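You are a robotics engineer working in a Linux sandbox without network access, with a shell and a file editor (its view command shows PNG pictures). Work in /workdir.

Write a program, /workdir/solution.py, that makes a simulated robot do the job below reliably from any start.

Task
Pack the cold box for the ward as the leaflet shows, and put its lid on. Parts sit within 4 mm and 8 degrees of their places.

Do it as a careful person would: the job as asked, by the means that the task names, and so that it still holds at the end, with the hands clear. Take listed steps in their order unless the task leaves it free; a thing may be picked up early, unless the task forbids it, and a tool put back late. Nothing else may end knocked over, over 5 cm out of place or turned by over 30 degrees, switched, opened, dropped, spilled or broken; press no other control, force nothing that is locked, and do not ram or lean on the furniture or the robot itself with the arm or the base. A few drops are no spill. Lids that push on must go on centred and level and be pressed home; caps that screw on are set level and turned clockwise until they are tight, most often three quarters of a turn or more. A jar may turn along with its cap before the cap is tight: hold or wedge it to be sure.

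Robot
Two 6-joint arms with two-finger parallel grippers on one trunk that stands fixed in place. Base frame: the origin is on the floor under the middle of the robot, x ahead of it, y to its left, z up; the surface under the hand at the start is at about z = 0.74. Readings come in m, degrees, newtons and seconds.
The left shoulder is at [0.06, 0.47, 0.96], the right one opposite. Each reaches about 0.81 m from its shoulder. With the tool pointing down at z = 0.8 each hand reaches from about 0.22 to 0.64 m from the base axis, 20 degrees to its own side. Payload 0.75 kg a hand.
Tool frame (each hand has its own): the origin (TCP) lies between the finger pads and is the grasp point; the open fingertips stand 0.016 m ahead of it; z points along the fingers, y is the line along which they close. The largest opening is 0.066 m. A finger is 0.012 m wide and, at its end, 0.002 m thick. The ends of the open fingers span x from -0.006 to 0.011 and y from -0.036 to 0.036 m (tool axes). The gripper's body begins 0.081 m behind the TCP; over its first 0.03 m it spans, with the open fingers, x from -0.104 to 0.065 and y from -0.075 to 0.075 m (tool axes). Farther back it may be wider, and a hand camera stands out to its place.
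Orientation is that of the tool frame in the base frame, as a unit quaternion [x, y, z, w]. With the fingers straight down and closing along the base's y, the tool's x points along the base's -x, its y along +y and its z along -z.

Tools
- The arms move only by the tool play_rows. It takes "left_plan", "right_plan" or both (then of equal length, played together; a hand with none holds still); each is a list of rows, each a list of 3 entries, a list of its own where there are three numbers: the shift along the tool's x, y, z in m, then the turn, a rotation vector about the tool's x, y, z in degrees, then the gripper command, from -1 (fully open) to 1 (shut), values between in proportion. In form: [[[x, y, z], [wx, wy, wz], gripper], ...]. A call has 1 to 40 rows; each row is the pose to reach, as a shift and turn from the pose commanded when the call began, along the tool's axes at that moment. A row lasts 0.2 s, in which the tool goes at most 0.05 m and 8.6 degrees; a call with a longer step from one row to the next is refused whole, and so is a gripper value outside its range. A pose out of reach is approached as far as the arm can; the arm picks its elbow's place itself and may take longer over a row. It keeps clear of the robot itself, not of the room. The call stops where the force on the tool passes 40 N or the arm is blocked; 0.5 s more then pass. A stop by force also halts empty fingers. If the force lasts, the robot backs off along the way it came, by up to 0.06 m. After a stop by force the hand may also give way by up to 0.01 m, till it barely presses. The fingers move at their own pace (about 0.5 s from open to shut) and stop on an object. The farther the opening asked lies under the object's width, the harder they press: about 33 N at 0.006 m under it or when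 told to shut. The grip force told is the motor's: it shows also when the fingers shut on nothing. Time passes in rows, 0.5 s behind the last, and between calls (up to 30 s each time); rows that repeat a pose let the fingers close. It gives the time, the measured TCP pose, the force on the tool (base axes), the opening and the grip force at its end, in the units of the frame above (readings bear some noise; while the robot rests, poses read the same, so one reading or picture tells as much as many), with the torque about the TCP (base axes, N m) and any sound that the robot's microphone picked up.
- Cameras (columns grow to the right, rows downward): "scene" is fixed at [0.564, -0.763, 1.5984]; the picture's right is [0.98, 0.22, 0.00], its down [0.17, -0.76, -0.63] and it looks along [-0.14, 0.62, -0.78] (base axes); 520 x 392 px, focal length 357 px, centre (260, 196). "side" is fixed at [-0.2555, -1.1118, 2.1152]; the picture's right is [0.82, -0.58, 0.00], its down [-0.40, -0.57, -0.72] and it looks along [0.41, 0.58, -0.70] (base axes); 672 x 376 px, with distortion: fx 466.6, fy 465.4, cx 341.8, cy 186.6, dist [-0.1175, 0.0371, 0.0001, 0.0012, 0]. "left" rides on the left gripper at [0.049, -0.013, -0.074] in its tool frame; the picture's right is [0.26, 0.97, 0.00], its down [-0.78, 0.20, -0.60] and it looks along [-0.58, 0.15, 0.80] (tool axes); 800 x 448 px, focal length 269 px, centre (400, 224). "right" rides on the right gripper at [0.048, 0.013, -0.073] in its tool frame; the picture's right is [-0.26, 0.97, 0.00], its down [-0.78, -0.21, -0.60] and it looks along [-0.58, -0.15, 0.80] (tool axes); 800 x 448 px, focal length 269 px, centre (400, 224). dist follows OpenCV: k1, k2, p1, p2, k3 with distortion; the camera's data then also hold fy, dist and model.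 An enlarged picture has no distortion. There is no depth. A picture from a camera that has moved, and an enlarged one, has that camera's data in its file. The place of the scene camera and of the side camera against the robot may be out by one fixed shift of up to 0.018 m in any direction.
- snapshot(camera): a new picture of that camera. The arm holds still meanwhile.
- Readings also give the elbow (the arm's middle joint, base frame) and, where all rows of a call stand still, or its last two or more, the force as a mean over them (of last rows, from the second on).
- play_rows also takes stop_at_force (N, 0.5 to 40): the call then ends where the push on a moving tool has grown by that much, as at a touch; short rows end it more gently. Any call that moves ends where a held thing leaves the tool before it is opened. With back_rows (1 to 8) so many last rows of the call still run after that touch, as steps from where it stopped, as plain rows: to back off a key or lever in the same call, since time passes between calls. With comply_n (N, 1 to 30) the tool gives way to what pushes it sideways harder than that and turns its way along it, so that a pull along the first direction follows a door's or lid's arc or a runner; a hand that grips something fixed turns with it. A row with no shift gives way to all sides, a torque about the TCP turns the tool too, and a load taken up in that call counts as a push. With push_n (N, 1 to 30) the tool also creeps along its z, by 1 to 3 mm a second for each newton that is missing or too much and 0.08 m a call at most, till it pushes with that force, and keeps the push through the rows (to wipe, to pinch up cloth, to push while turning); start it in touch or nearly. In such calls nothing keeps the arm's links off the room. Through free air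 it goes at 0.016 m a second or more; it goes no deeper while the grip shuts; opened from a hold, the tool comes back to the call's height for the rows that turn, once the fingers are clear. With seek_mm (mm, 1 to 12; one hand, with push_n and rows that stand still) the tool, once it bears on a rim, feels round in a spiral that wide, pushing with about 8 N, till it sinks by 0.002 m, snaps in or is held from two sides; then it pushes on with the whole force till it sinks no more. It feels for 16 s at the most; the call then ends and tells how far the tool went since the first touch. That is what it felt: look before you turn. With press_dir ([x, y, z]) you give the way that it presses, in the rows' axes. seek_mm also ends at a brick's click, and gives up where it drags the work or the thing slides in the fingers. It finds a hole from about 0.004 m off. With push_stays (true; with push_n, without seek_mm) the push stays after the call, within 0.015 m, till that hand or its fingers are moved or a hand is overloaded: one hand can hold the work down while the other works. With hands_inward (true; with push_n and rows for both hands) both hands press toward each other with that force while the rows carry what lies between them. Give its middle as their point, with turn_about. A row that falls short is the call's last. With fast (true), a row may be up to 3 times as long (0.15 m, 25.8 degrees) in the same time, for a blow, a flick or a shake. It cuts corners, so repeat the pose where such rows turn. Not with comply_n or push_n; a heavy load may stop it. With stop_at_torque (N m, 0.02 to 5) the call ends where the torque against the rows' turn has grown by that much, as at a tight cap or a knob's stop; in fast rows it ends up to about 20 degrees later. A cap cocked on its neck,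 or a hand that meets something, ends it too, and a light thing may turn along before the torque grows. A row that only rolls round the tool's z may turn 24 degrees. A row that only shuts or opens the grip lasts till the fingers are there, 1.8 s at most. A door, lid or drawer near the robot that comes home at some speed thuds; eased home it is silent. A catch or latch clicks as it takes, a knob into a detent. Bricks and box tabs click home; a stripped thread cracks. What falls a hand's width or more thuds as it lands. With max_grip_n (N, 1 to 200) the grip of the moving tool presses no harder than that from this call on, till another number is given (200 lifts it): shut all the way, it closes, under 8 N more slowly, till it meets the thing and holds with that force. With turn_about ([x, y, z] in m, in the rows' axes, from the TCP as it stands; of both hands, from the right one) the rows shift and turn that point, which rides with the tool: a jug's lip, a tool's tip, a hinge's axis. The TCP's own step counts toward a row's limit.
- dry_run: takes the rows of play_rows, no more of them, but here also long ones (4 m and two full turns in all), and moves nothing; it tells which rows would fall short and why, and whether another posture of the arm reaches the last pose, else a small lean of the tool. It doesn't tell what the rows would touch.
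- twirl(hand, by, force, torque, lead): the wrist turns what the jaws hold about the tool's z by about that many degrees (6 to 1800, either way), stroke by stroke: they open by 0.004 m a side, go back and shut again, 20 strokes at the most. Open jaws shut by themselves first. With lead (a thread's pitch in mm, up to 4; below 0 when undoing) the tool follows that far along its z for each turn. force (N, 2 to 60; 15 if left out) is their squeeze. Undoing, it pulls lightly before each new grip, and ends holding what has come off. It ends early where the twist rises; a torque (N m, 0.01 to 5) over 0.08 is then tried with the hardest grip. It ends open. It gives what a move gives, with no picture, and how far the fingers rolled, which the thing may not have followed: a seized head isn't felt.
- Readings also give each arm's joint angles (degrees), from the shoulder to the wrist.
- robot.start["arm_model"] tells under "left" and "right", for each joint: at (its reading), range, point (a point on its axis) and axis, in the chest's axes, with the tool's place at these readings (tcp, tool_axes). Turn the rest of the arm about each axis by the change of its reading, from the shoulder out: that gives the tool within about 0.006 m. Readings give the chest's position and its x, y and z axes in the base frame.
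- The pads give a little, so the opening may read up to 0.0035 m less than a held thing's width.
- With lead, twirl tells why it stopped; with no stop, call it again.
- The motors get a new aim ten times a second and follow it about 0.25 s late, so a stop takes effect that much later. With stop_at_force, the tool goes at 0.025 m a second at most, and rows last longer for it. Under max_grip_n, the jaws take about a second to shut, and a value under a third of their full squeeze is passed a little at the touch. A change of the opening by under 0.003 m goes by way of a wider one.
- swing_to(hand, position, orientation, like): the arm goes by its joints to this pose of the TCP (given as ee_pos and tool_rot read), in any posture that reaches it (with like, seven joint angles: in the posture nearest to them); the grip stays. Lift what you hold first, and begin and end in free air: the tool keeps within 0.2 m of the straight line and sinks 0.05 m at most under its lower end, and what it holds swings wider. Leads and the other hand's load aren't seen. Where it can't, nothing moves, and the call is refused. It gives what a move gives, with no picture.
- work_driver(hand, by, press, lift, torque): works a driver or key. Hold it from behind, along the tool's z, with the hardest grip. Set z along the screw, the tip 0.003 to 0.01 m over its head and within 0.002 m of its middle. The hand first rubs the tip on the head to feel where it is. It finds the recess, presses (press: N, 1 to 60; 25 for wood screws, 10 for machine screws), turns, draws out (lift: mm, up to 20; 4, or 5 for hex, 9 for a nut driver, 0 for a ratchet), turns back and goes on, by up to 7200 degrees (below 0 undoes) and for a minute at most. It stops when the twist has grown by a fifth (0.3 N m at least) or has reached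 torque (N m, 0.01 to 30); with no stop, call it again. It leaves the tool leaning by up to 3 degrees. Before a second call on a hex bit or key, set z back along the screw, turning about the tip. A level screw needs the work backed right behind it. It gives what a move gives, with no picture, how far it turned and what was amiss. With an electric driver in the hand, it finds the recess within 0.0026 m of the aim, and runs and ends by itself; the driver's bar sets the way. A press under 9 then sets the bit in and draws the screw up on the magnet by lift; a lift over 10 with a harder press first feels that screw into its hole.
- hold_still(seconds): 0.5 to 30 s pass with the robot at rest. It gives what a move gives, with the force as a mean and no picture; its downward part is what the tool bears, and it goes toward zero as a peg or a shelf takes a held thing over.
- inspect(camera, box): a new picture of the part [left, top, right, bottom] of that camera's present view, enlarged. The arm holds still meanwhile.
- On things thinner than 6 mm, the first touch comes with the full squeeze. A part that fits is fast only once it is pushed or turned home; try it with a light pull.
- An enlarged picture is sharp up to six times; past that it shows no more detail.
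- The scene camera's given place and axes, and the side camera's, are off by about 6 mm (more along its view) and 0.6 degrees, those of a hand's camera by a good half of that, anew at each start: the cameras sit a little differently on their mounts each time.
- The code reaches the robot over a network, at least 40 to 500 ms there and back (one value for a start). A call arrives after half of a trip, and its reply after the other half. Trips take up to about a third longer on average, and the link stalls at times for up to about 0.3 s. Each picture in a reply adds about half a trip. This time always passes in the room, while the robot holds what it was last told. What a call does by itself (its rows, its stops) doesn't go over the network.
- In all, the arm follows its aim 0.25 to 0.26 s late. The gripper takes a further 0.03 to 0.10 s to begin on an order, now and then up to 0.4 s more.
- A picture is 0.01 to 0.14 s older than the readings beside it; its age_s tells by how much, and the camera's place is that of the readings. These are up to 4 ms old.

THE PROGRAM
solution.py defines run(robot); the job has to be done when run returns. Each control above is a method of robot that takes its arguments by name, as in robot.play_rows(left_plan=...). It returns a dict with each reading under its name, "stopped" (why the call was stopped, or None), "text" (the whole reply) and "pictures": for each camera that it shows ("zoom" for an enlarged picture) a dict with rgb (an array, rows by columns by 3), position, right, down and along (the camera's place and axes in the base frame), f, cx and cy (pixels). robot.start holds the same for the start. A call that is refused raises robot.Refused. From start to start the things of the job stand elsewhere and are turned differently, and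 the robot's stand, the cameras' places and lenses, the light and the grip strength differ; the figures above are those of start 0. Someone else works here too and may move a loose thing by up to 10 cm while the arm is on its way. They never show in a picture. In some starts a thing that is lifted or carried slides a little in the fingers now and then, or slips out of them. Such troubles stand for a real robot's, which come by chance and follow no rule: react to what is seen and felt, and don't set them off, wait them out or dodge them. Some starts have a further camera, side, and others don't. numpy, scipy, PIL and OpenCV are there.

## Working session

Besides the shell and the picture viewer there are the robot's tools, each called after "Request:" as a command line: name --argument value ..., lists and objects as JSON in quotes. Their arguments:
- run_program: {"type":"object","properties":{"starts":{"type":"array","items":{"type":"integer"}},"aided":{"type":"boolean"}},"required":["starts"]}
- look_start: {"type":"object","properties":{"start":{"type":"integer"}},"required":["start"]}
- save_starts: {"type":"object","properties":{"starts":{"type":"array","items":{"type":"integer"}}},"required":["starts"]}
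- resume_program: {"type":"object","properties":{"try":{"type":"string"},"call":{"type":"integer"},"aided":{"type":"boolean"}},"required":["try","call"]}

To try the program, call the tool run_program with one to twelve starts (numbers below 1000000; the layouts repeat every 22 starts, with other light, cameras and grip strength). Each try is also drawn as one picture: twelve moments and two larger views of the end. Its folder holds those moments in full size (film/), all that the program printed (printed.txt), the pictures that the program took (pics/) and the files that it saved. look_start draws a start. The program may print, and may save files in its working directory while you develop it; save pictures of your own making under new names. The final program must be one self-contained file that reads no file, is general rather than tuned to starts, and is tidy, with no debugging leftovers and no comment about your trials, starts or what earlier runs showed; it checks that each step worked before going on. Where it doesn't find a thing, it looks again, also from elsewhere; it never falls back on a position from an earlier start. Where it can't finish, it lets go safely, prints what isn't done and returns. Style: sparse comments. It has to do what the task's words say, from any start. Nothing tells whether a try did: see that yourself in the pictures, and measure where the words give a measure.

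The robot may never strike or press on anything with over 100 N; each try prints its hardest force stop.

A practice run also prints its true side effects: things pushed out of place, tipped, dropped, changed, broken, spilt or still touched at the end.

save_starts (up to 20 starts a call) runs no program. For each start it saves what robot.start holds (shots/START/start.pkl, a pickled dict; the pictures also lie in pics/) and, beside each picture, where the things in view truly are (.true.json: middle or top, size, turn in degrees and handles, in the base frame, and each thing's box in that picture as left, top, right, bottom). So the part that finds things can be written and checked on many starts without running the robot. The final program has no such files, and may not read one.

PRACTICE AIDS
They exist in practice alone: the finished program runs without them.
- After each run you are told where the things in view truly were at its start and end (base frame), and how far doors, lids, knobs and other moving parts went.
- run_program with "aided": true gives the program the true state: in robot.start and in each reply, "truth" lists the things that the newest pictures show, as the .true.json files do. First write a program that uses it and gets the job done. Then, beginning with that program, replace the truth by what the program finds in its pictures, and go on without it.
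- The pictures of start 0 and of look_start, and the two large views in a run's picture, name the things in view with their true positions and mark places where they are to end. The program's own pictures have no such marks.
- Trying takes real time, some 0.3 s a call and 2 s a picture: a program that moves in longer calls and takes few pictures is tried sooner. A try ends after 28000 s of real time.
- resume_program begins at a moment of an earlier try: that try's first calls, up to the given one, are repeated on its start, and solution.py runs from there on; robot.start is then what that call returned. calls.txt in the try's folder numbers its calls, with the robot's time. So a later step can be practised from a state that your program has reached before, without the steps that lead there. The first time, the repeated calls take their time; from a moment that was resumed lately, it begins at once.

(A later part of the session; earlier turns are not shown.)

```bash
cd /workdir && cat src/g_job.py dev/rec.py; cat mk.sh; cat tools/dbg.py
```

```text
# ---------------------------------------------------------------- the job

SURVEY = [(0.46, 0.2, 1.02, -150, -10), (0.46, 0.2, 1.02, -90, -10), (0.3, 0.22, 1.02, -30, 0), (0.52, 0.3, 1.02, 30, 5)]
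RIM_POINTS = rounded(0.1, 0.07, 0.01, RIM + 0.003, n=2)


class Job:
    def __init__(self, robot):
        self.arms = [Arm(robot, side) for side in ("left", "right")]
        self.scene = Scene(self.arms)
        self.plan = Planner(self.scene)

    def other(self, arm):
        return self.arms[arm is self.arms[0]]

    def go(self, arm, q, alone=True):
        if alone:
            self.park(self.other(arm))
        for _ in range(3):
            if arm.swing(self.plan.route(arm, q)):
                return
            arm.line(raised(arm.tool, 0.03))
        raise Stuck("the %s arm is blocked" % arm.side)

    def park(self, arm):
        if np.abs(arm.q - arm.home).max() > 5:
            self.go(arm, arm.home, alone=False)

    def look(self, arm, doubt=0.012):
        view = arm.picture()
        if arm.held is not None and not arm.see_load(view, self.scene.solids()):
            view.lost_load = True
        self.scene.update(view, doubt)
        return view

    def look_at(self, points, span, shun=(), arms=None, doubt=0.012, **options):
        arm, q = self.plan.viewpoint(arms or self.arms, points, span, shun, **options)
        if arm is not None:
            arm.aperture = 0.066
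            self.go(arm, q)
            return self.look(arm, doubt)

    # ---- finding things

    def tour(self):
        views = []
        for arm in sorted(self.arms, key=lambda a: -np.abs(a.q - a.home).max()):
            arm.aperture = 0.066
            for q in [arm.solve(arm.station(*s))[0] for s in SURVEY] + [arm.home]:
                self.go(arm, q)
                views.append(arm.picture())
        return views

    def survey(self):
        scene, views = self.scene, self.tour()
        for arm in self.arms:
            arm.find_fingers([v for v in views if v.arm is arm])
        for view in views:
            view.arm.place(view)
        scene.find_box(views)
        if scene.box is None:
            raise Stuck("the cold box was not found")
        for kind in KINDS[1:]:
            scene.search(kind, views)
        for view in views:
            scene.map_ground(view)
        if scene.label_side(views) < 0:
            scene.put_box(scene.box.T @ rot("z", 180))
        for kind in KINDS[1:]:
            self.find(kind)

    def find(self, kind, near=None, views=()):
        """Looks for missing parts of a kind: in pictures at hand, round a point, then all over the table."""
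        scene, views = self.scene, list(views)

        def missing():
            if len(scene.of(kind)) < kind.count and views:
                scene.search(kind, views)
            return len(scene.of(kind)) < kind.count

        points = [] if near is None else [near[:2]] * 3
        points += [(x, y) for y in (0.15, -0.15, 0.45, -0.45) for x in (0.35, 0.62)]
        shun = []
        for x, y in points:
            if not missing():
                return
            area = ring(0.09, TABLE + 0.03, 12, x, y)
            view = self.look_at(area, 0.32, shun if near is not None and len(shun) < 3 else ())
            if view is not None:
                views.append(view)
                shun.append(unit(view.eye - area.mean(0)))
        if missing():
            raise Stuck("a %s was not found" % kind.name)

    def lose(self, part, views=()):
        self.scene.parts.remove(part)
        self.find(part.kind, part.centre, views)

    def find_box_again(self, doubt):
        box, shun = self.scene.box, []
        for span in (0.3, 0.36, 0.42):
            view = self.look_at(xf(box.T, RIM_POINTS), span, shun, doubt=doubt, slant=20)
            if view is not None and box.seen is view:
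                return
            shun += [] if view is None else [unit(view.eye - box.centre)]
        raise Stuck("the cold box is no longer to be seen")

    # ---- taking and leaving

    def take(self, move):
        """Grips a part; False if it is not where it was, or the grip fails."""
        arm, part, kind = move.arm, move.part, move.part.kind
        planned = part.T
        arm.aperture = min(move.width + SLACK, 0.066)
        self.go(arm, arm.solve(backed(grasp_poses(kind, part.T)[0][move.index], APPROACH))[0])
        view = self.look(arm)
        if part.seen is not view:
            part.misses[move.index] += 1
            self.find_box_again(0.03) if kind is BOX else self.lose(part, [view])
            return False
        if max(np.divide(gap(planned, part.T), (0.015, 12))) > 1:
            return False
        G = grasp_poses(kind, part.T)[0][move.index]
        arrived = arm.line(backed(G, 0.035)) and arm.reach(G, 0.0015, 0.008, 2)
        if DEBUG: DEBUG("grasp", arm, G, part)
        if arrived and gap(arm.tool, G)[0] < 0.007:
            before = arm.tool
            arm.grip(0)
            if -0.006 < arm.opening - move.width < 0.003:
                arm.held, arm.pinch = part, xf(kind.grasps[move.index], (PAD_X, 0, 0.005))
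                arm.hold = arm.first_hold = kind.squared(inv(before) @ part.T, arm.pinch)
                return True
            arm.grip(move.width + SLACK)
        part.misses[move.index] += 2
        arm.line(backed(arm.tool, APPROACH))
        return False

    def let_go(self, arm, lift):
        arm.relax()
        part, arm.held = arm.held, None
        part.T = arm.tool @ arm.hold
        arm.grip(arm.opening + 0.003 + RELEASE)
        arm.line(raised(arm.tool, lift), 0.008)

    def set_down(self, arm, target):
        """Leaves the held part on the table."""
        part = arm.held
        tool = lambda dz: raised(target, dz) @ inv(arm.hold)
        self.go(arm, arm.solve(tool(CARRY))[0])
        self.look(arm)
        arm.line(tool(0.008))
        arm.line(tool(-0.01), 0.004, touching=True)
        if DEBUG: DEBUG("down", arm, target)
        self.let_go(arm, CARRY + 0.02)
        part.T, part.misses = part.kind.levelled(part.T), 0 * part.misses

    def carry_out(self, move):
        arm, part = move.arm, move.part
        if DEBUG: DEBUG("move", move)
        if not np.isfinite(move.cost):
            raise Stuck("the %s cannot be reached" % part.kind.name)
        if not self.take(move):
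            return
        try:
            arm.line(raised(arm.tool, CARRY), 0.008)
            self.look(arm)
            if move.target is not None:
                self.set_down(arm, move.target)
            elif not self.seat(arm):
                part.misses[move.index] += 2
                self.set_down(arm, part.T)
        except Slipped:
            part.T, arm.held = arm.tool @ arm.hold, None
            self.lose(part)

    # ---- the box

    def drag(self, move):
        arm, scene = move.arm, self.scene
        if DEBUG: DEBUG("move", move)
        if not self.take(move):
            return False
        start = scene.box.T
        path = drag_path(start, move.target, 200)[np.rint(199 * ease(int(gap(start, move.target)[0] / 0.01) + 8)).astype(int)]
        try:
            arm.trace(raised(path @ inv(start) @ arm.tool, 0.002), touching=True)
            self.let_go(arm, 0.06)
        except Slipped:
            arm.held = None
            arm.line(raised(arm.tool, 0.06))
        scene.put_box(scene.box.T)
        scene.calibration.box_moved()
        self.find_box_again(0.03)
        return True

    def bring_box(self):
        """Draws the box to where both hands reach into it, after clearing its way."""
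        plan, fixed = self.plan, []
        for _ in range(12):
            found = plan.box_plan(fixed)
            if found is None:
                break
            move, in_way = found
            if in_way:
                plan.box_goal, plan.reserved = move.target, [Part(BOX, T) for T in drag_path(self.scene.box.T, move.target)]
                aside = plan.aside(in_way[0])
                plan.box_goal, plan.reserved = None, []
                if aside is None or not np.isfinite(aside.cost):
                    fixed.append(in_way[0])
                else:
                    self.carry_out(aside)
            else:
                self.drag(move)

    # ---- packing

    def seat(self, arm):
        """Lowers the held part into its seat and leaves it there; False if it is still in the hand."""
        scene, part = self.scene, arm.held
        tool = lambda dz: scene.box.T @ raised(goal, dz) @ inv(arm.hold)
        for _ in range(3):
            seat, goal = self.plan.best_seat(arm)
            if seat is None:
                return False
            self.go(arm, arm.solve(tool(seat.rise))[0])
            sight = self.watcher(arm) if part.kind is LID else lambda: scene.box.seen is not None and self.look(arm) is scene.box.seen
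            if sight() and max(np.divide(gap(arm.tool, tool(seat.rise)), (0.015, 10))) < 1:
                break
        else:
            return False

        def miss():
            """Sideways error of the part's foot, and its height over the seat."""
            foot = part.kind.points[part.kind.points[:, 2] == 0]
            off = xf(inv(scene.box.T) @ arm.tool @ arm.hold, foot) - xf(goal, foot)
            if DEBUG: DEBUG("miss", arm, goal)
            return norm(off[:, :2], axis=1).max(), off[:, 2].mean()

        for guide in seat.guides:
            for attempt in range(6):
                for _ in range(3):
                    arm.line(tool(guide + 0.007), 0.008)
                    sight()
                    if miss()[0] < 0.0025:
                        break
                arm.line(tool(guide - 0.014), 0.004, touching=True)
                if miss()[1] < guide - 0.005:
                    break
                sight()
                miss()
                arm.relax()
            else:
                arm.line(tool(seat.rise))
                return False
        arm.line(tool(-0.008), 0.008, touching=True)
        sight()
        miss()
        if part.kind is LID:
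            arm.press(20, 3)
            sight()
            miss()
        self.let_go(arm, seat.rise - 0.035 if part.kind is not LID else 0.05)
        seat.part, part.seat, seat.T = part, seat, goal
        scene.calibration.box_moved()
        scene.put_box(scene.box.T)
        view = self.look(arm)
        scene.see_part(part, view, [])
        if DEBUG: DEBUG("seated", part, view)
        if part.kind is INSERT and part.seen is view:
            shift = inv(scene.box.T) @ part.T
            shift = at(*shift[:2, 3], FLOOR, yaw_of(shift)) @ inv(seat.T)
            for s in self.plan.seats:
                if s.kind in (INSERT, VIAL, LOGGER):
                    s.T = shift @ s.T
        return True

    def watcher(self, arm):
        """Brings the other hand's camera to where it sees lid and box; gives a function that measures with it."""
        scene, helper = self.scene, self.other(arm)
        side = xf(scene.box.T, np.vstack([rounded(0.109, 0.079, 0.014, z, n=2) for z in (0.01, 0.09, 0.125)]))
        _, q = self.plan.viewpoint([helper], side, 0.27, slant=50)
        helper.aperture = 0.066
        self.go(helper, q, alone=False)

        def sight():
            view = helper.picture()
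            view.blockers += arm.solids(0.012)
            T = arm.tool @ arm.hold
            lid = fit([view], LID, T, spread(0.008, 0.008, 1.5, 2), scene.solids(), 0.012)
            box = fit([view], BOX, scene.box.T, spread(0.008, 0.008, 1.5, 2), moved(lid.T, LID.solids, 0.002), 0.012)
            if DEBUG: DEBUG("watch", view, lid, box)
            if not (lid.good(0.6, 80) and box.good(0.6, 60)):
                return False
            arm.hold = inv(arm.tool) @ scene.box.T @ inv(box.T) @ lid.T
            return True
        return sight

    def pack(self, kind):
        for _ in range(7 * kind.count):
            if not self.plan.free(kind):
                return
            self.carry_out(self.plan.choose(kind))
        if self.plan.free(kind):
            raise Stuck("the %s would not go into its place" % kind.name)


def run(robot):
    job = Job(robot)
    try:
        job.survey()
        job.bring_box()
        for kind in (PACK, INSERT, VIAL, LOGGER, LID):
            job.pack(kind)
        print("The cold box is packed and closed.")
    except Stuck as why:
        print("Stopped:", why)
    for arm in job.arms:
        job.park(arm)


import pickle, time, traceback
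LOG, NOTES, REC = [], [], []
NAMES={'cold box':BOX,'cool pack':PACK,'insulin vial':VIAL,'temperature logger':LOGGER,'vial insert':INSERT,'cold box lid':LID}
OUT=open('debug.txt','w')
def say(*a):
    print('%3d'%REC[0].n,*a,file=OUT,flush=True)
def six(D):
    return '[%s mm %s deg]'%(' '.join('%.1f'%x for x in D[:3,3]*1e3),' '.join('%.1f'%x for x in np.degrees(logm(D[:3,:3]))))
def truth_rel(kind,near):
    """true foot of the part nearest to a point, in the box frame"""
    tr=getattr(REC[0],'truth_',None) or []
    b=[t for t in tr if t['name']=='cold box']; c=[t for t in tr if NAMES.get(t['name']) is kind]
    if not b or not c: return ''
    t=min(c,key=lambda t:norm(np.subtract(t['centre'],near))); B=at(*b[0]['centre'][:2],TABLE,b[0]['yaw'])
    return 'TRUE centre in box %s yaw %d tilt %d'%((xf(inv(B),t['centre'])*1e3).round(0),wrap(t['yaw']-b[0]['yaw']),t['tilt'])
def DEBUG(what,*a):
    job=REC[1] if len(REC)>1 else None
    if what in('load','box','part'):
        arm,view,F=a[:3]; kind=arm.held.kind if what=='load' else BOX if what=='box' else a[3].kind
        NOTES.append(dict(n=REC[0].n,what=what,kind=kind.name,T=F.T,cam=view.T,count=F.count,share=F.share,opening=view.opening,tool=arm.true(view.q)))
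        if what=='load': say('   load',F.count,'%.2f'%F.share,'vs first',six(inv(arm.first_hold)@inv(arm.true(view.q))@F.T),'open %.1f'%(view.opening*1e3))
        elif what=='box':
            if F.count: say('   box',F.count,'%.2f'%F.share,six(inv(job.scene.box.T)@F.T))
        elif F.count and norm(a[3].centre-view.eye)<.2: say('   part',kind.name,F.count,'%.2f'%F.share,six(inv(a[3].T)@F.T))
    elif what=='watch':
        view,lid,box=a
        for k,F in((LID,lid),(BOX,box)): NOTES.append(dict(n=REC[0].n,what=what,kind=k.name,T=F.T,cam=view.T,count=F.count,share=F.share,opening=view.opening,tool=view.arm.true(view.q)))
        say('   watch',lid.count,'%.2f'%lid.share,box.count,'%.2f'%box.share,six(inv(box.T)@lid.T))
    elif what=='move':
        m=a[0];k=m.part.kind
        say('MOVE',k.name,m.arm.side,'at',m.part.centre.round(3),'a%d p%d c%.1f'%(m.index[0],k.pitches[m.index[1]],m.cost),'' if m.target is None else '> %s tilt %d yaw %d'%(m.target[:2,3].round(2),tilt_of(m.target),yaw_of(m.target)),'t=%.0f'%REC[0].t)
    elif what=='grasp': say('  grasp err',six(inv(a[1])@a[0].tool))
    elif what=='down': say('  down',six(inv(a[1])@a[0].tool@a[0].hold))
    elif what=='miss':
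        arm,goal=a; T=inv(job.scene.box.T)@arm.tool@arm.hold; D=T@inv(goal); D[:3,3]=T[:3,3]-goal[:3,3]
        say('  miss',six(D),truth_rel(arm.held.kind,xf(arm.tool@arm.hold,(0,0,arm.held.kind.height/2))) if LOG[-1]['call']=='snapshot' else '')
    elif what=='seated':
        p,view=a; T=inv(job.scene.box.T)@p.T; D=T@inv(p.seat.T); D[:3,3]=T[:3,3]-p.seat.T[:3,3]
        say(' SEATED',p.kind.name,p.seen is view,six(D),truth_rel(p.kind,p.centre))
    else: say(what,*a)


class Recorder:
    def __init__(self, robot):
        self.robot, self.start, self.Refused, self.n = robot, robot.start, robot.Refused, 0
        REC.append(self)
        self.keep("start", {}, robot.start)

    def keep(self, name, args, r):
        d = {k: v for k, v in r.items() if k not in ("pictures",)}
        d["pictures"] = {c: {k: v for k, v in p.items() if k != "rgb"} for c, p in r.get("pictures", {}).items()}
        LOG.append(dict(call=name, n=self.n, args=args, reply=d, wall=time.time()))
        if "t" in r: self.t = r["t"]
        if r.get("truth"): self.truth_ = r["truth"]
        if r.get("stopped"): say("   STOPPED", r["stopped"])
        for l in r.get('text','').split('\n'):
            if any(w in l for w in('sound','heard','click','thud','seek','push')): say('   TEXT',l[:200])

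    def __getattr__(self, name):
        f = getattr(self.robot, name)

        def call(**args):
            r = f(**args)
            self.n += 1
            self.keep(name, args, r)
            return r
        return call


real_run, real_init = run, Job.__init__
def init(self, robot):
    real_init(self, robot); REC.append(self)
Job.__init__ = init


def run(robot):
    np.set_printoptions(precision=4, suppress=True, linewidth=170)
    try:
        real_run(Recorder(robot))
    except Exception:
        print(traceback.format_exc()); say(traceback.format_exc())
    finally:
        print('calls',REC[0].n,'t %.0f'%REC[0].t,'cpu %.0f'%time.process_time())
        pickle.dump(LOG, open("log.pkl", "wb")); pickle.dump(NOTES, open("notes.pkl", "wb"))
#!/bin/sh
cd /workdir && cat src/*.py dev/rec.py > solution.py && python3 -c "import solution"
import sys,glob,pickle,json,os
sys.path.insert(0,'/workdir/tools')
exec(''.join(open(f).read() for f in sorted(glob.glob('/workdir/src/*.py'))))
np.set_printoptions(precision=4,suppress=True,linewidth=170)
def draw(view,items,scale=1,others=(),crop=None):
    im=cv2.resize(view.rgb[...,::-1].astype('u1'),None,fx=scale,fy=scale,interpolation=cv2.INTER_CUBIC)
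    for shape,T in items:
        P,t,n,w=measure(view,shape,T,3,others); uv=view.project(xf(T,P)); r=np.abs((n*(t-uv)).sum(1))
        for q,ww,rr in zip((uv+.5)*scale-.5,w,r):
            cv2.circle(im,(int(q[0]*16),int(q[1]*16)),14,(0,255,0) if ww>0 and rr<1.3 else (0,0,255),-1,cv2.LINE_AA,4)
    if crop: im=im[crop[1]*scale:crop[3]*scale,crop[0]*scale:crop[2]*scale]
    return im
def tile(ims,cols,out='/workdir/view/a.png',scale=1):
    ims=[cv2.resize(i,None,fx=scale,fy=scale,interpolation=cv2.INTER_AREA) if scale!=1 else i for i in ims]
    h=max(i.shape[0] for i in ims);w=max(i.shape[1] for i in ims); S=np.zeros(((len(ims)+cols-1)//cols*h,cols*w,3),np.uint8)
    for k,i in enumerate(ims): S[k//cols*h:k//cols*h+i.shape[0],k%cols*w:k%cols*w+i.shape[1]]=i
    cv2.imwrite(out,S)
def logpics(run): return [e for e in pickle.load(open(glob.glob(f'/workdir/runs/{run}*/log.pkl')[0],'rb')) if e['kind']=='pic']
def vrect(view,T,ra,rb,res,grid=.005,ax=(0,1)):
    from rect import rect
    p={'rgb':view.rgb.astype('u1'),'f':view.f,'cx':view.c[0]+.5,'cy':view.c[1]+.5,'position':view.eye,'right':view.T[:3,0],'down':view.T[:3,1],'along':view.T[:3,2]}
    return rect(p,T[:3,3],T[:3,ax[0]],T[:3,ax[1]],ra,rb,res,grid)
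def tcp(s,h): return pose(s[h+'_ee_pos'],Rotation.from_quat(s[h+'_tool_rot']).as_matrix())
def shapefit(make,x0,data,sig,rounds=(5,3,3,3),info=None):
    """alternate pose fits and shape updates; data: list of [view,T]"""
    x=np.array(x0,float); info=spread(.02,.02,5,5) if info is None else info
    for reach in rounds:
        sh=make(x); Js=[];rs=[]
        for i,(v,T) in enumerate(data):
            F=fit([v],sh,T,info,reaches=(reach,)); T=F.T; data[i][1]=T
            solids=moved(T,sh.solids,-.0006); rows=[]
            pert=[make(x+1e-5*np.eye(len(x))[k]) for k in range(len(x))]
            for ie,e in enumerate(sh.edges):
                P,uv,n=e.samples(v,T,3); ok=v.sees(xf(T,P),solids)
                if not ok.any(): continue
                P,uv,n=P[ok],uv[ok],n[ok]; r,sc=find_steps(v,e,uv,n,reach)
                W=xf(T,P); G=np.hstack([n*v.f,-(n*(uv-v.c)).sum(1,keepdims=True)])@v.T[:3,:3].T/v.depth(W)[:,None]
                J=np.hstack([G,np.cross(W-xf(T,sh.centre),G)])
                if e.normal is None: order=cv2.convexHull(v.project(xf(T,e.points)).astype('f4'),returnPoints=False).ravel()
                else: order=np.arange(len(e.points))
                A=e.points[order];Bb=e.points[np.roll(order,-1)];d=Bb-A
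                t=np.clip(((P[:,None]-A)*d).sum(2)/np.maximum((d*d).sum(1),1e-14),0,1); k=norm(A+t[...,None]*d-P[:,None],axis=2).argmin(1); t=t[np.arange(len(P)),k][:,None]
                S=[]
                for p in pert:
                    dp=(p.edges[ie].points-e.points)/1e-5; dP=dp[order[k]]*(1-t)+dp[np.roll(order,-1)[k]]*t
                    S.append((G*(dP@T[:3,:3].T)).sum(1))
                w=(sc>.2)/(1+(r/(.3*reach))**2)
                rows.append(np.hstack([J,np.array(S).T,r[:,None]])*w[:,None])
            M=np.vstack(rows); Jp=M[:,:6]; M=M[:,6:]
            M=M-Jp@np.linalg.solve(Jp.T@Jp+info,Jp.T@M); Js.append(M)
        M=np.vstack(Js); H=M[:,:-1].T@M[:,:-1]+np.diag(1/np.array(sig)**2)
        x=x+np.linalg.solve(H,M[:,:-1].T@M[:,-1]+(np.array(x0)-x)/np.array(sig)**2)
        print(np.round(x*1e3,2),'rms %.2f'%np.sqrt((M[:,-1]**2).mean()))
    print('sd',np.round(np.sqrt(np.diag(np.linalg.inv(H)))*1e3,2))
    return x
DEBUG=False
NAMES={'cold box':BOX,'cool pack':PACK,'insulin vial':VIAL,'temperature logger':LOGGER,'vial insert':INSERT,'cold box lid':LID}
def load(run):
    """log entries with rgb put back"""
    d=glob.glob(f'/workdir/runs/{run}')[0]; L=pickle.load(open(d+'/log.pkl','rb'))
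    files=sorted(f for f in glob.glob(d+'/pics/*.png') if not os.path.basename(f).startswith('000_')); k=0
    for e in L:
        for c,p in e['reply']['pictures'].items():
            if e['call']=='start': f=d+f'/pics/000_{c}.png'
            else: f=files[k]; k+=1; assert f.endswith(c+'.png'),(f,c)
            p['file']=f
    return L
def withrgb(p): return dict(p,rgb=cv2.imread(p['file'])[...,::-1].copy())
class Replay:
    def __init__(s,L):
        s.L=L; s.start=dict(L[0]['reply'],pictures={c:withrgb(p) for c,p in L[0]['reply']['pictures'].items()})
    def snapshot(s,camera): return {'pictures':{camera:withrgb(s.next['reply']['pictures'][camera])}}
def truths(L):
    seen={}
    for e in L:
        for t in e['reply'].get('truth',[]): seen[(t['name'],tuple(np.round(t['centre'],2)))]=t
    return list(seen.values())
def surveyed(s):
    L=load(f'011_start{s}'); r=Replay(L); arms={h:Arm(r,h) for h in('left','right')}; views=[]
    for h in arms:
        r.next=L[0]; views.append(arms[h].picture())
    for e in L:
        if e['call']=='snapshot': r.next=e; views.append(arms[e['args']['camera']].picture())
    for a in arms.values(): a.find_fingers([v for v in views if v.arm is a])
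    for v in views: v.arm.place(v)
    S=Scene(list(arms.values())); S.find_box(views)
    return L,views,S
def crop(v,c,half,im=None,size=200):
    uv=v.project(c); r=half*v.f/v.depth(c); k=size/2/r
    M=np.array([[k,0,size/2-k*uv[0]],[0,k,size/2-k*uv[1]]])
    return cv2.warpAffine(v.rgb[...,::-1].astype('u1') if im is None else im,M,(size,size),flags=cv2.INTER_CUBIC)
```

```bash
cd /workdir && ls runs/012_start0 | head; grep -n -E "MOVE|SEATED|TEXT" runs/012_start0/debug.txt | cut -c1-200 | head -80; wc -l runs/012_start0/debug.txt
```

```text
calls.txt
debug.txt
film
film.png
log.pkl
notes.pkl
pics
printed.txt
solution.py
1: 21 MOVE cold box right at [ 0.466 -0.064  0.79 ] a15 p0 c0.1 > [0.33 0.  ] tilt 0 yaw 167 t=44
5: 33 MOVE cool pack right at [ 0.502 -0.383  0.782] a0 p-7 c1.8  t=79
30: 55  SEATED cool pack False [-0.0 0.0 0.0 mm -0.0 -0.0 0.0 deg] TRUE centre in box [80. -3. 53.] yaw 0 tilt 0
31: 55 MOVE cool pack right at [ 0.501 -0.538  0.777] a0 p-7 c2.2  t=117
140:126 MOVE cool pack right at [ 0.5   -0.537  0.775] a0 p-7 c2.2  t=217
142:132 MOVE cool pack right at [ 0.502 -0.533  0.775] a0 p-7 c2.2  t=227
144:136 MOVE cool pack right at [ 0.502 -0.531  0.779] a0 p-7 c2.2  t=236
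250:207 MOVE cool pack right at [ 0.502 -0.531  0.776] a0 p-7 c2.2  t=335
366:278 MOVE cool pack right at [ 0.501 -0.525  0.776] a0 p-7 c2.2  t=433
491:349 MOVE cool pack right at [ 0.5   -0.521  0.776] a0 p-7 c2.1  t=530
598:421 MOVE cool pack right at [ 0.504 -0.526  0.776] a0 p-7 c2.1  t=629
714:493 MOVE cool pack right at [ 0.504 -0.521  0.775] a0 p-7 c2.1  t=728
723:525 MOVE cool pack right at [ 0.519 -0.522  0.75 ] a12 p-52 c10.6 > [ 0.34 -0.44] tilt 0 yaw 180 t=794
731:539 MOVE cool pack right at [ 0.342 -0.439  0.778] a12 p-7 c1.9  t=822
839:611 MOVE cool pack right at [ 0.348 -0.439  0.777] a12 p-7 c1.9  t=924
955:685 MOVE cool pack right at [ 0.356 -0.436  0.777] a12 p-7 c1.9  t=1027
981:709  SEATED cool pack False [0.0 0.0 0.0 mm -0.0 0.0 0.0 deg] TRUE centre in box [-80.  -3.  53.] yaw 0 tilt 0
982:709 MOVE vial insert left at [0.568 0.21  0.784] a7 p7 c0.2  t=1063
1004:734  SEATED vial insert True [-0.9 1.4 2.7 mm 0.1 0.2 -0.0 deg] TRUE centre in box [-1.  2. 52.] yaw 0 tilt 0
1005:734 MOVE vial left at [0.43  0.156 0.774] a21 p0 c1.1  t=1106
1022:752  SEATED vial True [-0.6 -0.1 4.3 mm 0.1 -0.2 0.1 deg] TRUE centre in box [-32. -29.  53.] yaw -123 tilt 0
1023:752 MOVE vial left at [0.625 0.356 0.771] a0 p7 c1.2  t=1135
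1038:770  SEATED vial True [-0.6 1.7 3.9 mm -0.3 0.3 -0.1 deg] TRUE centre in box [28. 32. 53.] yaw 11 tilt 0
1039:770 MOVE vial left at [0.558 0.11  0.776] a20 p15 c1.5  t=1167
1057:791 MOVE vial left at [0.556 0.105 0.776] a20 p15 c1.5  t=1201
1083:815  SEATED vial True [-0.5 0.9 4.6 mm -0.6 0.1 0.5 deg] TRUE centre in box [-33.  33.  53.] yaw -19 tilt 0
1084:815 MOVE logger left at [0.547 0.062 0.769] a3 p15 c2.1  t=1234
1103:836  SEATED logger True [-0.4 -1.5 1.9 mm 0.1 -0.2 -0.0 deg] TRUE centre in box [ 28. -28.  54.] yaw 0 tilt 0
1104:836 MOVE lid right at [ 0.527 -0.274  0.769] a0 p0 c0.2  t=1267
1122:866  SEATED lid True [-2.3 6.7 11.7 mm 5.7 -0.2 -0.5 deg] TRUE centre in box [  0.   2. 126.] yaw -180 tilt 6
1122 runs/012_start0/debug.txt
```

View /workdir/runs/012_start0/film.png

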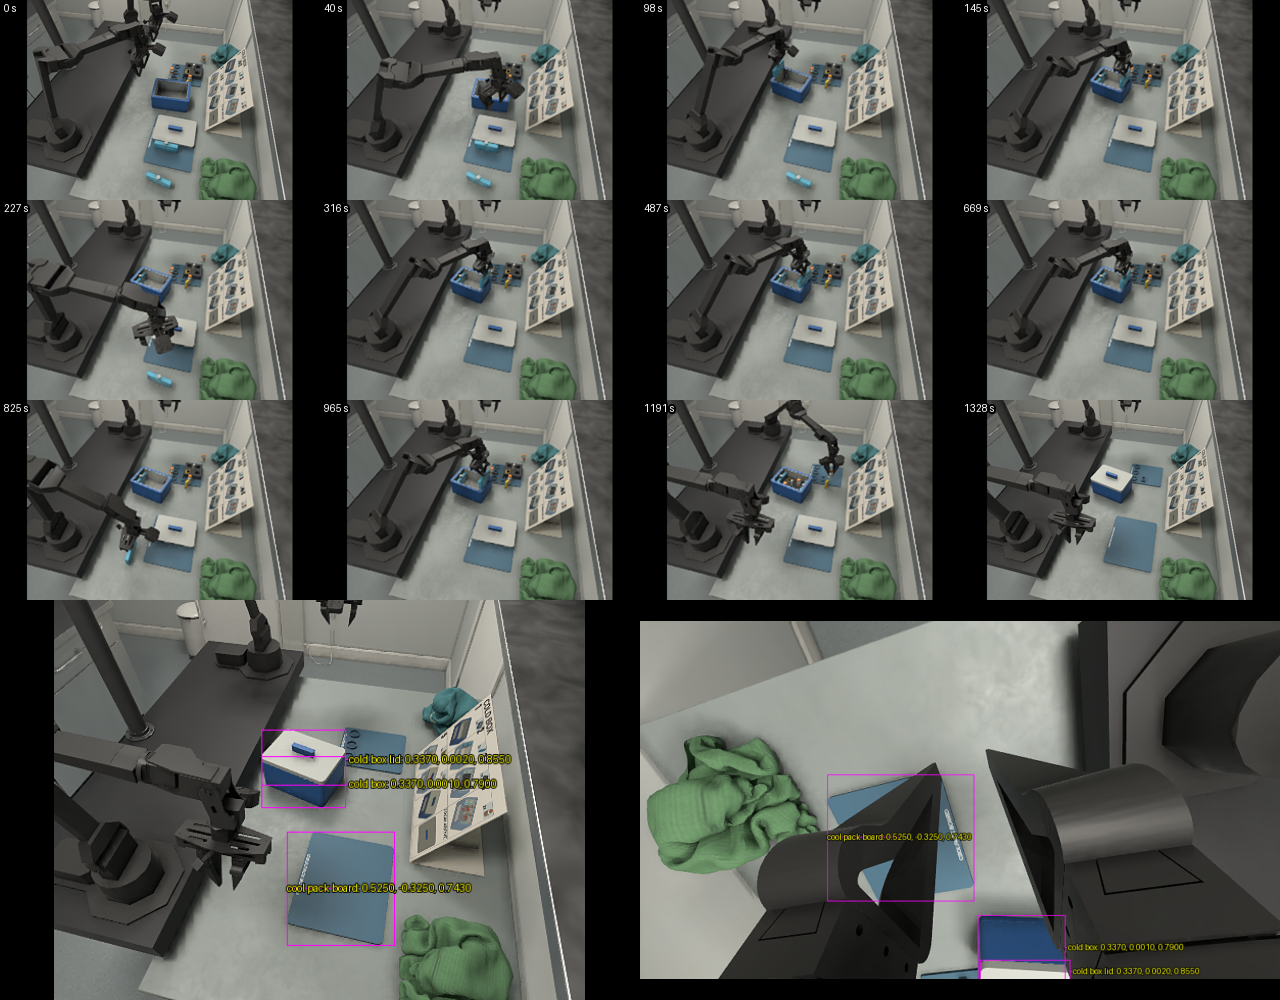

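```bash
cd /workdir && sed -n 982,1122p runs/012_start0/debug.txt | cut -c1-170; cat runs/012_start0/printed.txt | tail -30
```

```text
709 MOVE vial insert left at [0.568 0.21  0.784] a7 p7 c0.2  t=1063
712    part vial insert 333 1.00 [0.2 0.6 -0.8 mm 0.2 -0.6 -0.0 deg]
715   grasp err [-0.2 0.7 0.4 mm -0.2 -0.1 -0.3 deg]
718    load 271 1.00 vs first [-0.5 1.2 -6.5 mm 1.4 -0.1 2.8 deg] open 14.4
720    load 263 0.97 vs first [-0.5 1.1 -6.4 mm 1.3 -0.1 2.7 deg] open 14.4
720    box 81 1.00 [2.6 -1.6 -0.1 mm -0.3 -0.6 -0.3 deg]
722    load 244 0.89 vs first [-0.2 1.1 -6.0 mm 1.4 -0.3 2.6 deg] open 14.4
722    box 111 1.00 [-0.2 -0.2 -0.1 mm 0.0 -0.0 0.1 deg]
722   miss [3.0 -3.3 86.7 mm -0.3 -0.5 -0.3 deg] TRUE centre in box [  1.  -4. 136.] yaw 0 tilt 1
724    load 265 0.97 vs first [-0.5 1.1 -6.4 mm 1.4 -0.1 2.8 deg] open 14.4
724    box 90 1.00 [0.2 -0.3 -0.2 mm -0.1 -0.1 -0.1 deg]
724   miss [-0.6 -1.7 92.7 mm -0.1 0.2 0.2 deg] TRUE centre in box [ -3.  -2. 142.] yaw 0 tilt 1
725   miss [0.1 -0.2 72.0 mm 0.1 0.2 0.2 deg] 
727    load 234 0.86 vs first [-0.6 0.9 -6.3 mm 1.2 0.0 3.0 deg] open 14.4
727    box 127 0.99 [-0.3 0.1 0.3 mm 0.1 0.1 0.2 deg]
727   miss [0.6 -0.9 61.4 mm -0.1 0.2 0.3 deg] TRUE centre in box [ -1.  -1. 111.] yaw 0 tilt 0
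728   miss [1.0 0.8 39.4 mm -0.0 -0.1 -0.2 deg] 
730    load 231 0.84 vs first [-0.8 0.4 -6.3 mm 0.7 0.4 3.1 deg] open 14.5
730    box 27 1.00 [-0.3 -0.1 -0.8 mm 0.0 0.5 -0.1 deg]
730   miss [-0.5 1.1 1.4 mm 0.1 0.6 -0.1 deg] TRUE centre in box [-1.  1. 52.] yaw 0 tilt 0
734    box 179 1.00 [-0.2 0.2 -0.2 mm -0.2 0.4 -0.1 deg]
734    part vial insert 227 0.73 [-0.9 1.4 2.7 mm 0.1 0.2 -0.0 deg]
734  SEATED vial insert True [-0.9 1.4 2.7 mm 0.1 0.2 -0.0 deg] TRUE centre in box [-1.  2. 52.] yaw 0 tilt 0
734 MOVE vial left at [0.43  0.156 0.774] a21 p0 c1.1  t=1106
736    box 8 1.00 [-0.0 -1.3 -0.1 mm 0.2 0.0 -0.1 deg]
736    part vial 46 0.94 [2.4 -0.7 0.5 mm -0.1 -0.0 0.7 deg]
738   grasp err [0.4 0.4 1.0 mm -0.0 0.1 -0.4 deg]
741    load 77 0.96 vs first [-0.1 0.6 0.3 mm -0.3 0.8 -0.1 deg] open 28.2
741    box 5 1.00 [-0.1 -1.5 -0.2 mm 0.2 0.0 -0.2 deg]
743    load 75 0.96 vs first [-0.0 0.6 0.3 mm -0.1 0.7 -0.2 deg] open 28.2
743    box 184 1.00 [0.8 0.0 -0.7 mm -0.0 -0.2 0.2 deg]
745    load 79 0.95 vs first [-0.1 0.5 0.4 mm -0.2 0.5 -0.2 deg] open 28.4
745    box 140 0.99 [2.1 -1.6 1.1 mm -0.5 -0.0 -0.2 deg]
745   miss [-0.1 -0.9 28.4 mm 0.6 -0.0 0.3 deg] TRUE centre in box [-30. -31.  77.] yaw -123 tilt 1
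746   miss [0.5 -2.1 9.2 mm -0.3 -0.5 0.1 deg] 
748    load 62 0.89 vs first [-0.4 1.0 0.4 mm 0.3 0.8 0.2 deg] open 28.4
748    box 60 0.91 [-0.5 0.2 -0.6 mm 0.3 0.1 0.0 deg]
748   miss [-2.0 -1.0 4.5 mm -0.5 0.3 0.5 deg] TRUE centre in box [-32. -29.  53.] yaw -123 tilt 0
752    box 200 1.00 [-1.6 1.1 -0.4 mm 0.1 0.4 0.1 deg]
752    part vial 40 1.00 [0.4 0.5 4.3 mm -0.2 0.1 0.1 deg]
752  SEATED vial True [-0.6 -0.1 4.3 mm 0.1 -0.2 0.1 deg] TRUE centre in box [-32. -29.  53.] yaw -123 tilt 0
752 MOVE vial left at [0.625 0.356 0.771] a0 p7 c1.2  t=1135
754    part vial 57 0.97 [4.3 0.4 -1.7 mm 0.4 -0.6 -0.2 deg]
756   grasp err [-0.7 0.5 0.3 mm 0.0 0.1 0.2 deg]
759    load 97 0.96 vs first [-1.8 0.5 0.9 mm -0.3 -0.1 0.1 deg] open 28.5
761    load 89 0.89 vs first [-1.8 0.7 0.8 mm 0.0 -0.1 0.2 deg] open 28.3
761    box 149 1.00 [0.3 0.6 0.3 mm 0.5 -0.6 -0.4 deg]
763    load 94 0.93 vs first [-1.8 0.5 1.3 mm -0.1 -0.5 0.3 deg] open 28.3
763    box 9 1.00 [-0.9 -0.7 -0.6 mm -0.5 0.4 0.0 deg]
763   miss [0.7 -1.9 30.4 mm 0.0 0.0 0.3 deg] TRUE centre in box [28. 29. 79.] yaw 11 tilt 1
764   miss [0.8 -0.9 11.1 mm -0.1 -0.1 -0.1 deg] 
766    load 98 0.95 vs first [-2.4 0.5 1.4 mm -0.1 0.5 -0.2 deg] open 28.3
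766    box 5 1.00 [-0.4 -1.1 -0.6 mm -0.4 0.3 -0.0 deg]
766   miss [-0.2 0.3 4.0 mm -0.1 0.4 -0.3 deg] TRUE centre in box [28. 32. 53.] yaw 11 tilt 0
770    box 110 0.97 [0.3 -0.8 0.2 mm -0.2 -0.1 0.2 deg]
770    part vial 50 0.83 [1.7 0.6 3.9 mm 0.3 0.3 -0.1 deg]
770  SEATED vial True [-0.6 1.7 3.9 mm -0.3 0.3 -0.1 deg] TRUE centre in box [28. 32. 53.] yaw 11 tilt 0
770 MOVE vial left at [0.558 0.11  0.776] a20 p15 c1.5  t=1167
772    box 3 1.00 [-0.3 0.3 -0.0 mm -0.2 0.4 -0.0 deg]
772    part vial 60 0.98 [-0.8 -0.7 -0.7 mm 0.4 0.2 1.3 deg]
772    part logger 35 1.00 [-1.4 -2.0 0.7 mm -0.1 -0.3 0.5 deg]
775   grasp err [2.3 -2.2 -0.4 mm 0.4 0.3 0.0 deg]
778    load 90 0.97 vs first [0.4 0.5 1.0 mm -0.4 -0.2 -0.1 deg] open 28.3
778    box 2 0.67 [-2.0 0.0 -0.1 mm -0.2 0.4 -0.0 deg]
778    part logger 29 1.00 [0.4 0.9 0.6 mm 0.1 0.1 -0.2 deg]
780    load 91 0.98 vs first [0.2 0.8 1.1 mm -0.0 -0.1 0.2 deg] open 28.3
780    box 48 1.00 [-1.0 0.5 0.4 mm 0.3 0.3 -0.1 deg]
782    load 89 0.98 vs first [0.2 0.8 1.0 mm 0.1 -0.1 0.0 deg] open 28.3
782    box 44 1.00 [-1.0 0.6 0.4 mm 0.4 0.4 -0.1 deg]
784    load 90 0.98 vs first [0.2 0.8 1.1 mm 0.0 -0.1 0.1 deg] open 28.3
784    box 47 0.98 [-1.0 0.6 0.4 mm 0.3 0.4 -0.1 deg]
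786    load 88 0.97 vs first [0.0 1.0 0.6 mm -0.3 0.1 0.1 deg] open 28.2
786    box 3 1.00 [-2.0 0.1 -0.1 mm -0.2 0.4 -0.1 deg]
786    part logger 35 1.00 [0.2 0.2 0.2 mm -0.1 -0.0 0.0 deg]
788   down [-0.9 -3.8 0.7 mm -0.4 -0.4 -0.5 deg]
791 MOVE vial left at [0.556 0.105 0.776] a20 p15 c1.5  t=1201
793    box 2 0.67 [-0.4 0.3 -0.0 mm -0.2 0.4 -0.0 deg]
793    part vial 57 0.93 [0.7 -0.4 -0.4 mm 0.3 0.0 0.3 deg]
793    part logger 38 0.95 [-0.2 -0.9 -0.4 mm -0.1 0.1 0.3 deg]
795   grasp err [0.1 0.7 -0.7 mm 0.1 -0.1 0.1 deg]
798    load 92 0.97 vs first [-0.0 1.0 0.0 mm -0.4 0.3 0.1 deg] open 28.4
798    box 2 0.67 [-2.1 0.1 -0.1 mm -0.2 0.4 -0.0 deg]
798    part logger 29 1.00 [0.2 1.0 0.6 mm 0.0 -0.1 -0.2 deg]
800    load 87 0.95 vs first [0.2 0.8 -4.9 mm -0.6 -0.3 -0.0 deg] open 28.4
800    box 50 1.00 [-1.4 0.9 -0.4 mm 0.3 0.3 -0.1 deg]
802    load 90 0.96 vs first [0.2 0.8 -4.9 mm -0.6 -0.2 0.0 deg] open 28.4
802    box 58 1.00 [-1.2 1.2 -0.4 mm 0.4 0.3 -0.1 deg]
804    load 88 0.96 vs first [0.2 0.8 -4.9 mm -0.5 -0.2 0.1 deg] open 28.4
804    box 61 1.00 [-1.3 1.1 -0.3 mm 0.4 0.3 -0.1 deg]
806    load 90 0.95 vs first [0.1 0.9 -4.5 mm -0.7 -0.4 0.1 deg] open 28.4
806    box 24 1.00 [-1.4 0.2 -0.9 mm -0.3 0.4 0.0 deg]
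806   miss [-0.9 -2.3 32.2 mm 0.2 0.2 0.7 deg] TRUE centre in box [-33.  30.  80.] yaw -18 tilt 1
808    load 90 0.96 vs first [0.1 0.9 -4.5 mm -0.7 -0.4 -0.0 deg] open 28.4
808    box 25 1.00 [-1.2 0.1 -0.5 mm -0.2 0.4 0.0 deg]
808   miss [1.0 0.1 33.4 mm 0.0 0.0 -0.0 deg] TRUE centre in box [-31.  32.  81.] yaw -19 tilt 1
809   miss [1.0 -0.4 9.4 mm 0.2 -0.1 -0.3 deg] 
811    load 84 0.90 vs first [-0.5 1.8 -4.4 mm 0.5 0.4 0.1 deg] open 28.0
811    box 10 0.91 [-0.4 -0.4 -0.0 mm -0.6 0.2 -0.1 deg]
811   miss [-0.3 -0.2 5.2 mm -0.6 0.0 -0.1 deg] TRUE centre in box [-32.  33.  53.] yaw -19 tilt 0
815    box 55 1.00 [-0.1 -0.3 0.1 mm -0.0 0.2 -0.1 deg]
815    part vial 50 0.81 [0.7 -0.7 4.6 mm 0.6 0.1 0.5 deg]
815  SEATED vial True [-0.5 0.9 4.6 mm -0.6 0.1 0.5 deg] TRUE centre in box [-33.  33.  53.] yaw -19 tilt 0
815 MOVE logger left at [0.547 0.062 0.769] a3 p15 c2.1  t=1234
817    part logger 64 1.00 [2.3 -0.0 0.3 mm -0.8 0.3 0.3 deg]
820   grasp err [1.2 -0.1 -0.8 mm 0.3 0.0 -0.0 deg]
823    load 69 0.99 vs first [1.2 1.3 1.1 mm -0.3 -0.6 0.1 deg] open 28.8
825    load 70 1.00 vs first [0.7 1.7 1.4 mm -0.5 -0.3 -0.0 deg] open 28.8
825    box 122 1.00 [0.8 -5.2 0.6 mm -0.9 0.7 0.2 deg]
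827    load 70 0.99 vs first [0.7 2.0 2.1 mm -0.5 -0.3 0.0 deg] open 28.8
827    box 29 1.00 [0.1 0.2 -0.6 mm 0.1 -0.2 0.2 deg]
827   miss [-3.6 -0.7 30.9 mm 0.0 0.3 -0.0 deg] TRUE centre in box [ 25. -30.  80.] yaw 0 tilt 1
829    load 66 0.93 vs first [0.8 1.9 1.9 mm -0.2 -0.3 0.1 deg] open 28.8
829    box 29 1.00 [0.1 0.4 -0.4 mm 0.1 -0.2 0.2 deg]
829   miss [0.2 0.0 32.9 mm 0.4 -0.1 0.7 deg] TRUE centre in box [ 28. -29.  82.] yaw 1 tilt 1
830   miss [0.9 -1.5 9.4 mm -0.2 -0.1 -0.1 deg] 
832    load 21 0.78 vs first [0.2 -0.1 0.3 mm -0.0 -0.1 -0.1 deg] open 28.8
832    load 29 0.85 vs first [0.2 3.9 2.3 mm 1.3 -0.1 -0.1 deg] open 28.8
832    box 9 1.00 [-0.3 -1.2 -0.6 mm 0.3 -0.1 0.0 deg]
832   miss [-1.1 -0.7 4.2 mm -0.4 0.2 -0.4 deg] TRUE centre in box [ 28. -29.  54.] yaw 0 tilt 0
836    box 110 1.00 [0.1 0.2 -0.2 mm -0.1 0.0 -0.0 deg]
836    part logger 35 0.97 [-0.4 -1.5 1.9 mm 0.1 -0.2 -0.0 deg]
836  SEATED logger True [-0.4 -1.5 1.9 mm 0.1 -0.2 -0.0 deg] TRUE centre in box [ 28. -28.  54.] yaw 0 tilt 0
836 MOVE lid right at [ 0.527 -0.274  0.769] a0 p0 c0.2  t=1267
839    part lid 190 0.99 [-0.3 -3.0 -0.3 mm -0.1 -0.1 -0.2 deg]
841   grasp err [-0.6 -0.3 0.5 mm 0.0 0.2 0.1 deg]
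844    load 115 0.96 vs first [-0.3 -0.3 1.3 mm -0.1 -0.1 0.1 deg] open 13.0
847    watch 76 0.94 162 0.90 [8.7 -0.2 120.2 mm 0.2 0.0 -179.2 deg]
851    watch 93 0.95 168 0.91 [-2.9 0.8 122.1 mm 0.3 0.2 179.7 deg]
853    watch 134 0.98 119 0.76 [2.8 -1.3 107.7 mm 0.2 -0.3 -179.9 deg]
853   miss [2.8 -1.3 15.7 mm -0.2 -0.1 0.1 deg] TRUE centre in box [  3.  -1. 131.] yaw -180 tilt 0
855    watch 137 0.94 114 0.74 [-1.6 3.7 103.7 mm -0.9 -1.4 179.6 deg]
855   miss [-1.6 3.7 11.7 mm 0.9 -0.6 -0.4 deg] TRUE centre in box [ -1.   4. 127.] yaw 179 tilt 1
857    watch 138 0.97 113 0.73 [1.9 0.1 106.0 mm -0.2 0.7 -179.7 deg]
857   miss [1.9 0.1 14.0 mm 0.4 0.1 0.3 deg] TRUE centre in box [  3.   1. 129.] yaw -180 tilt 1
858   miss [-1.2 -1.5 0.1 mm -0.6 -0.1 0.2 deg] 
860    watch 234 0.99 74 1.00 [-0.9 -0.8 91.7 mm -0.4 -0.0 179.8 deg]
860   miss [-0.9 -0.8 -0.3 mm 0.0 -0.3 -0.2 deg] TRUE centre in box [ -1.  -1. 115.] yaw -180 tilt 0
862    watch 236 0.99 71 1.00 [-0.9 -1.0 91.7 mm -0.2 -0.1 180.0 deg]
862   miss [-0.9 -1.0 -0.3 mm 0.1 -0.1 -0.0 deg] TRUE centre in box [ -1.  -0. 115.] yaw -180 tilt 0
866    part lid 148 0.95 [2.3 -6.7 11.7 mm -5.7 0.2 -0.5 deg]
866  SEATED lid True [-2.3 6.7 11.7 mm 5.7 -0.2 -0.5 deg] TRUE centre in box [  0.   2. 126.] yaw -180 tilt 6
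The cold box is packed and closed.
calls 868 t 1328 cpu 69
```

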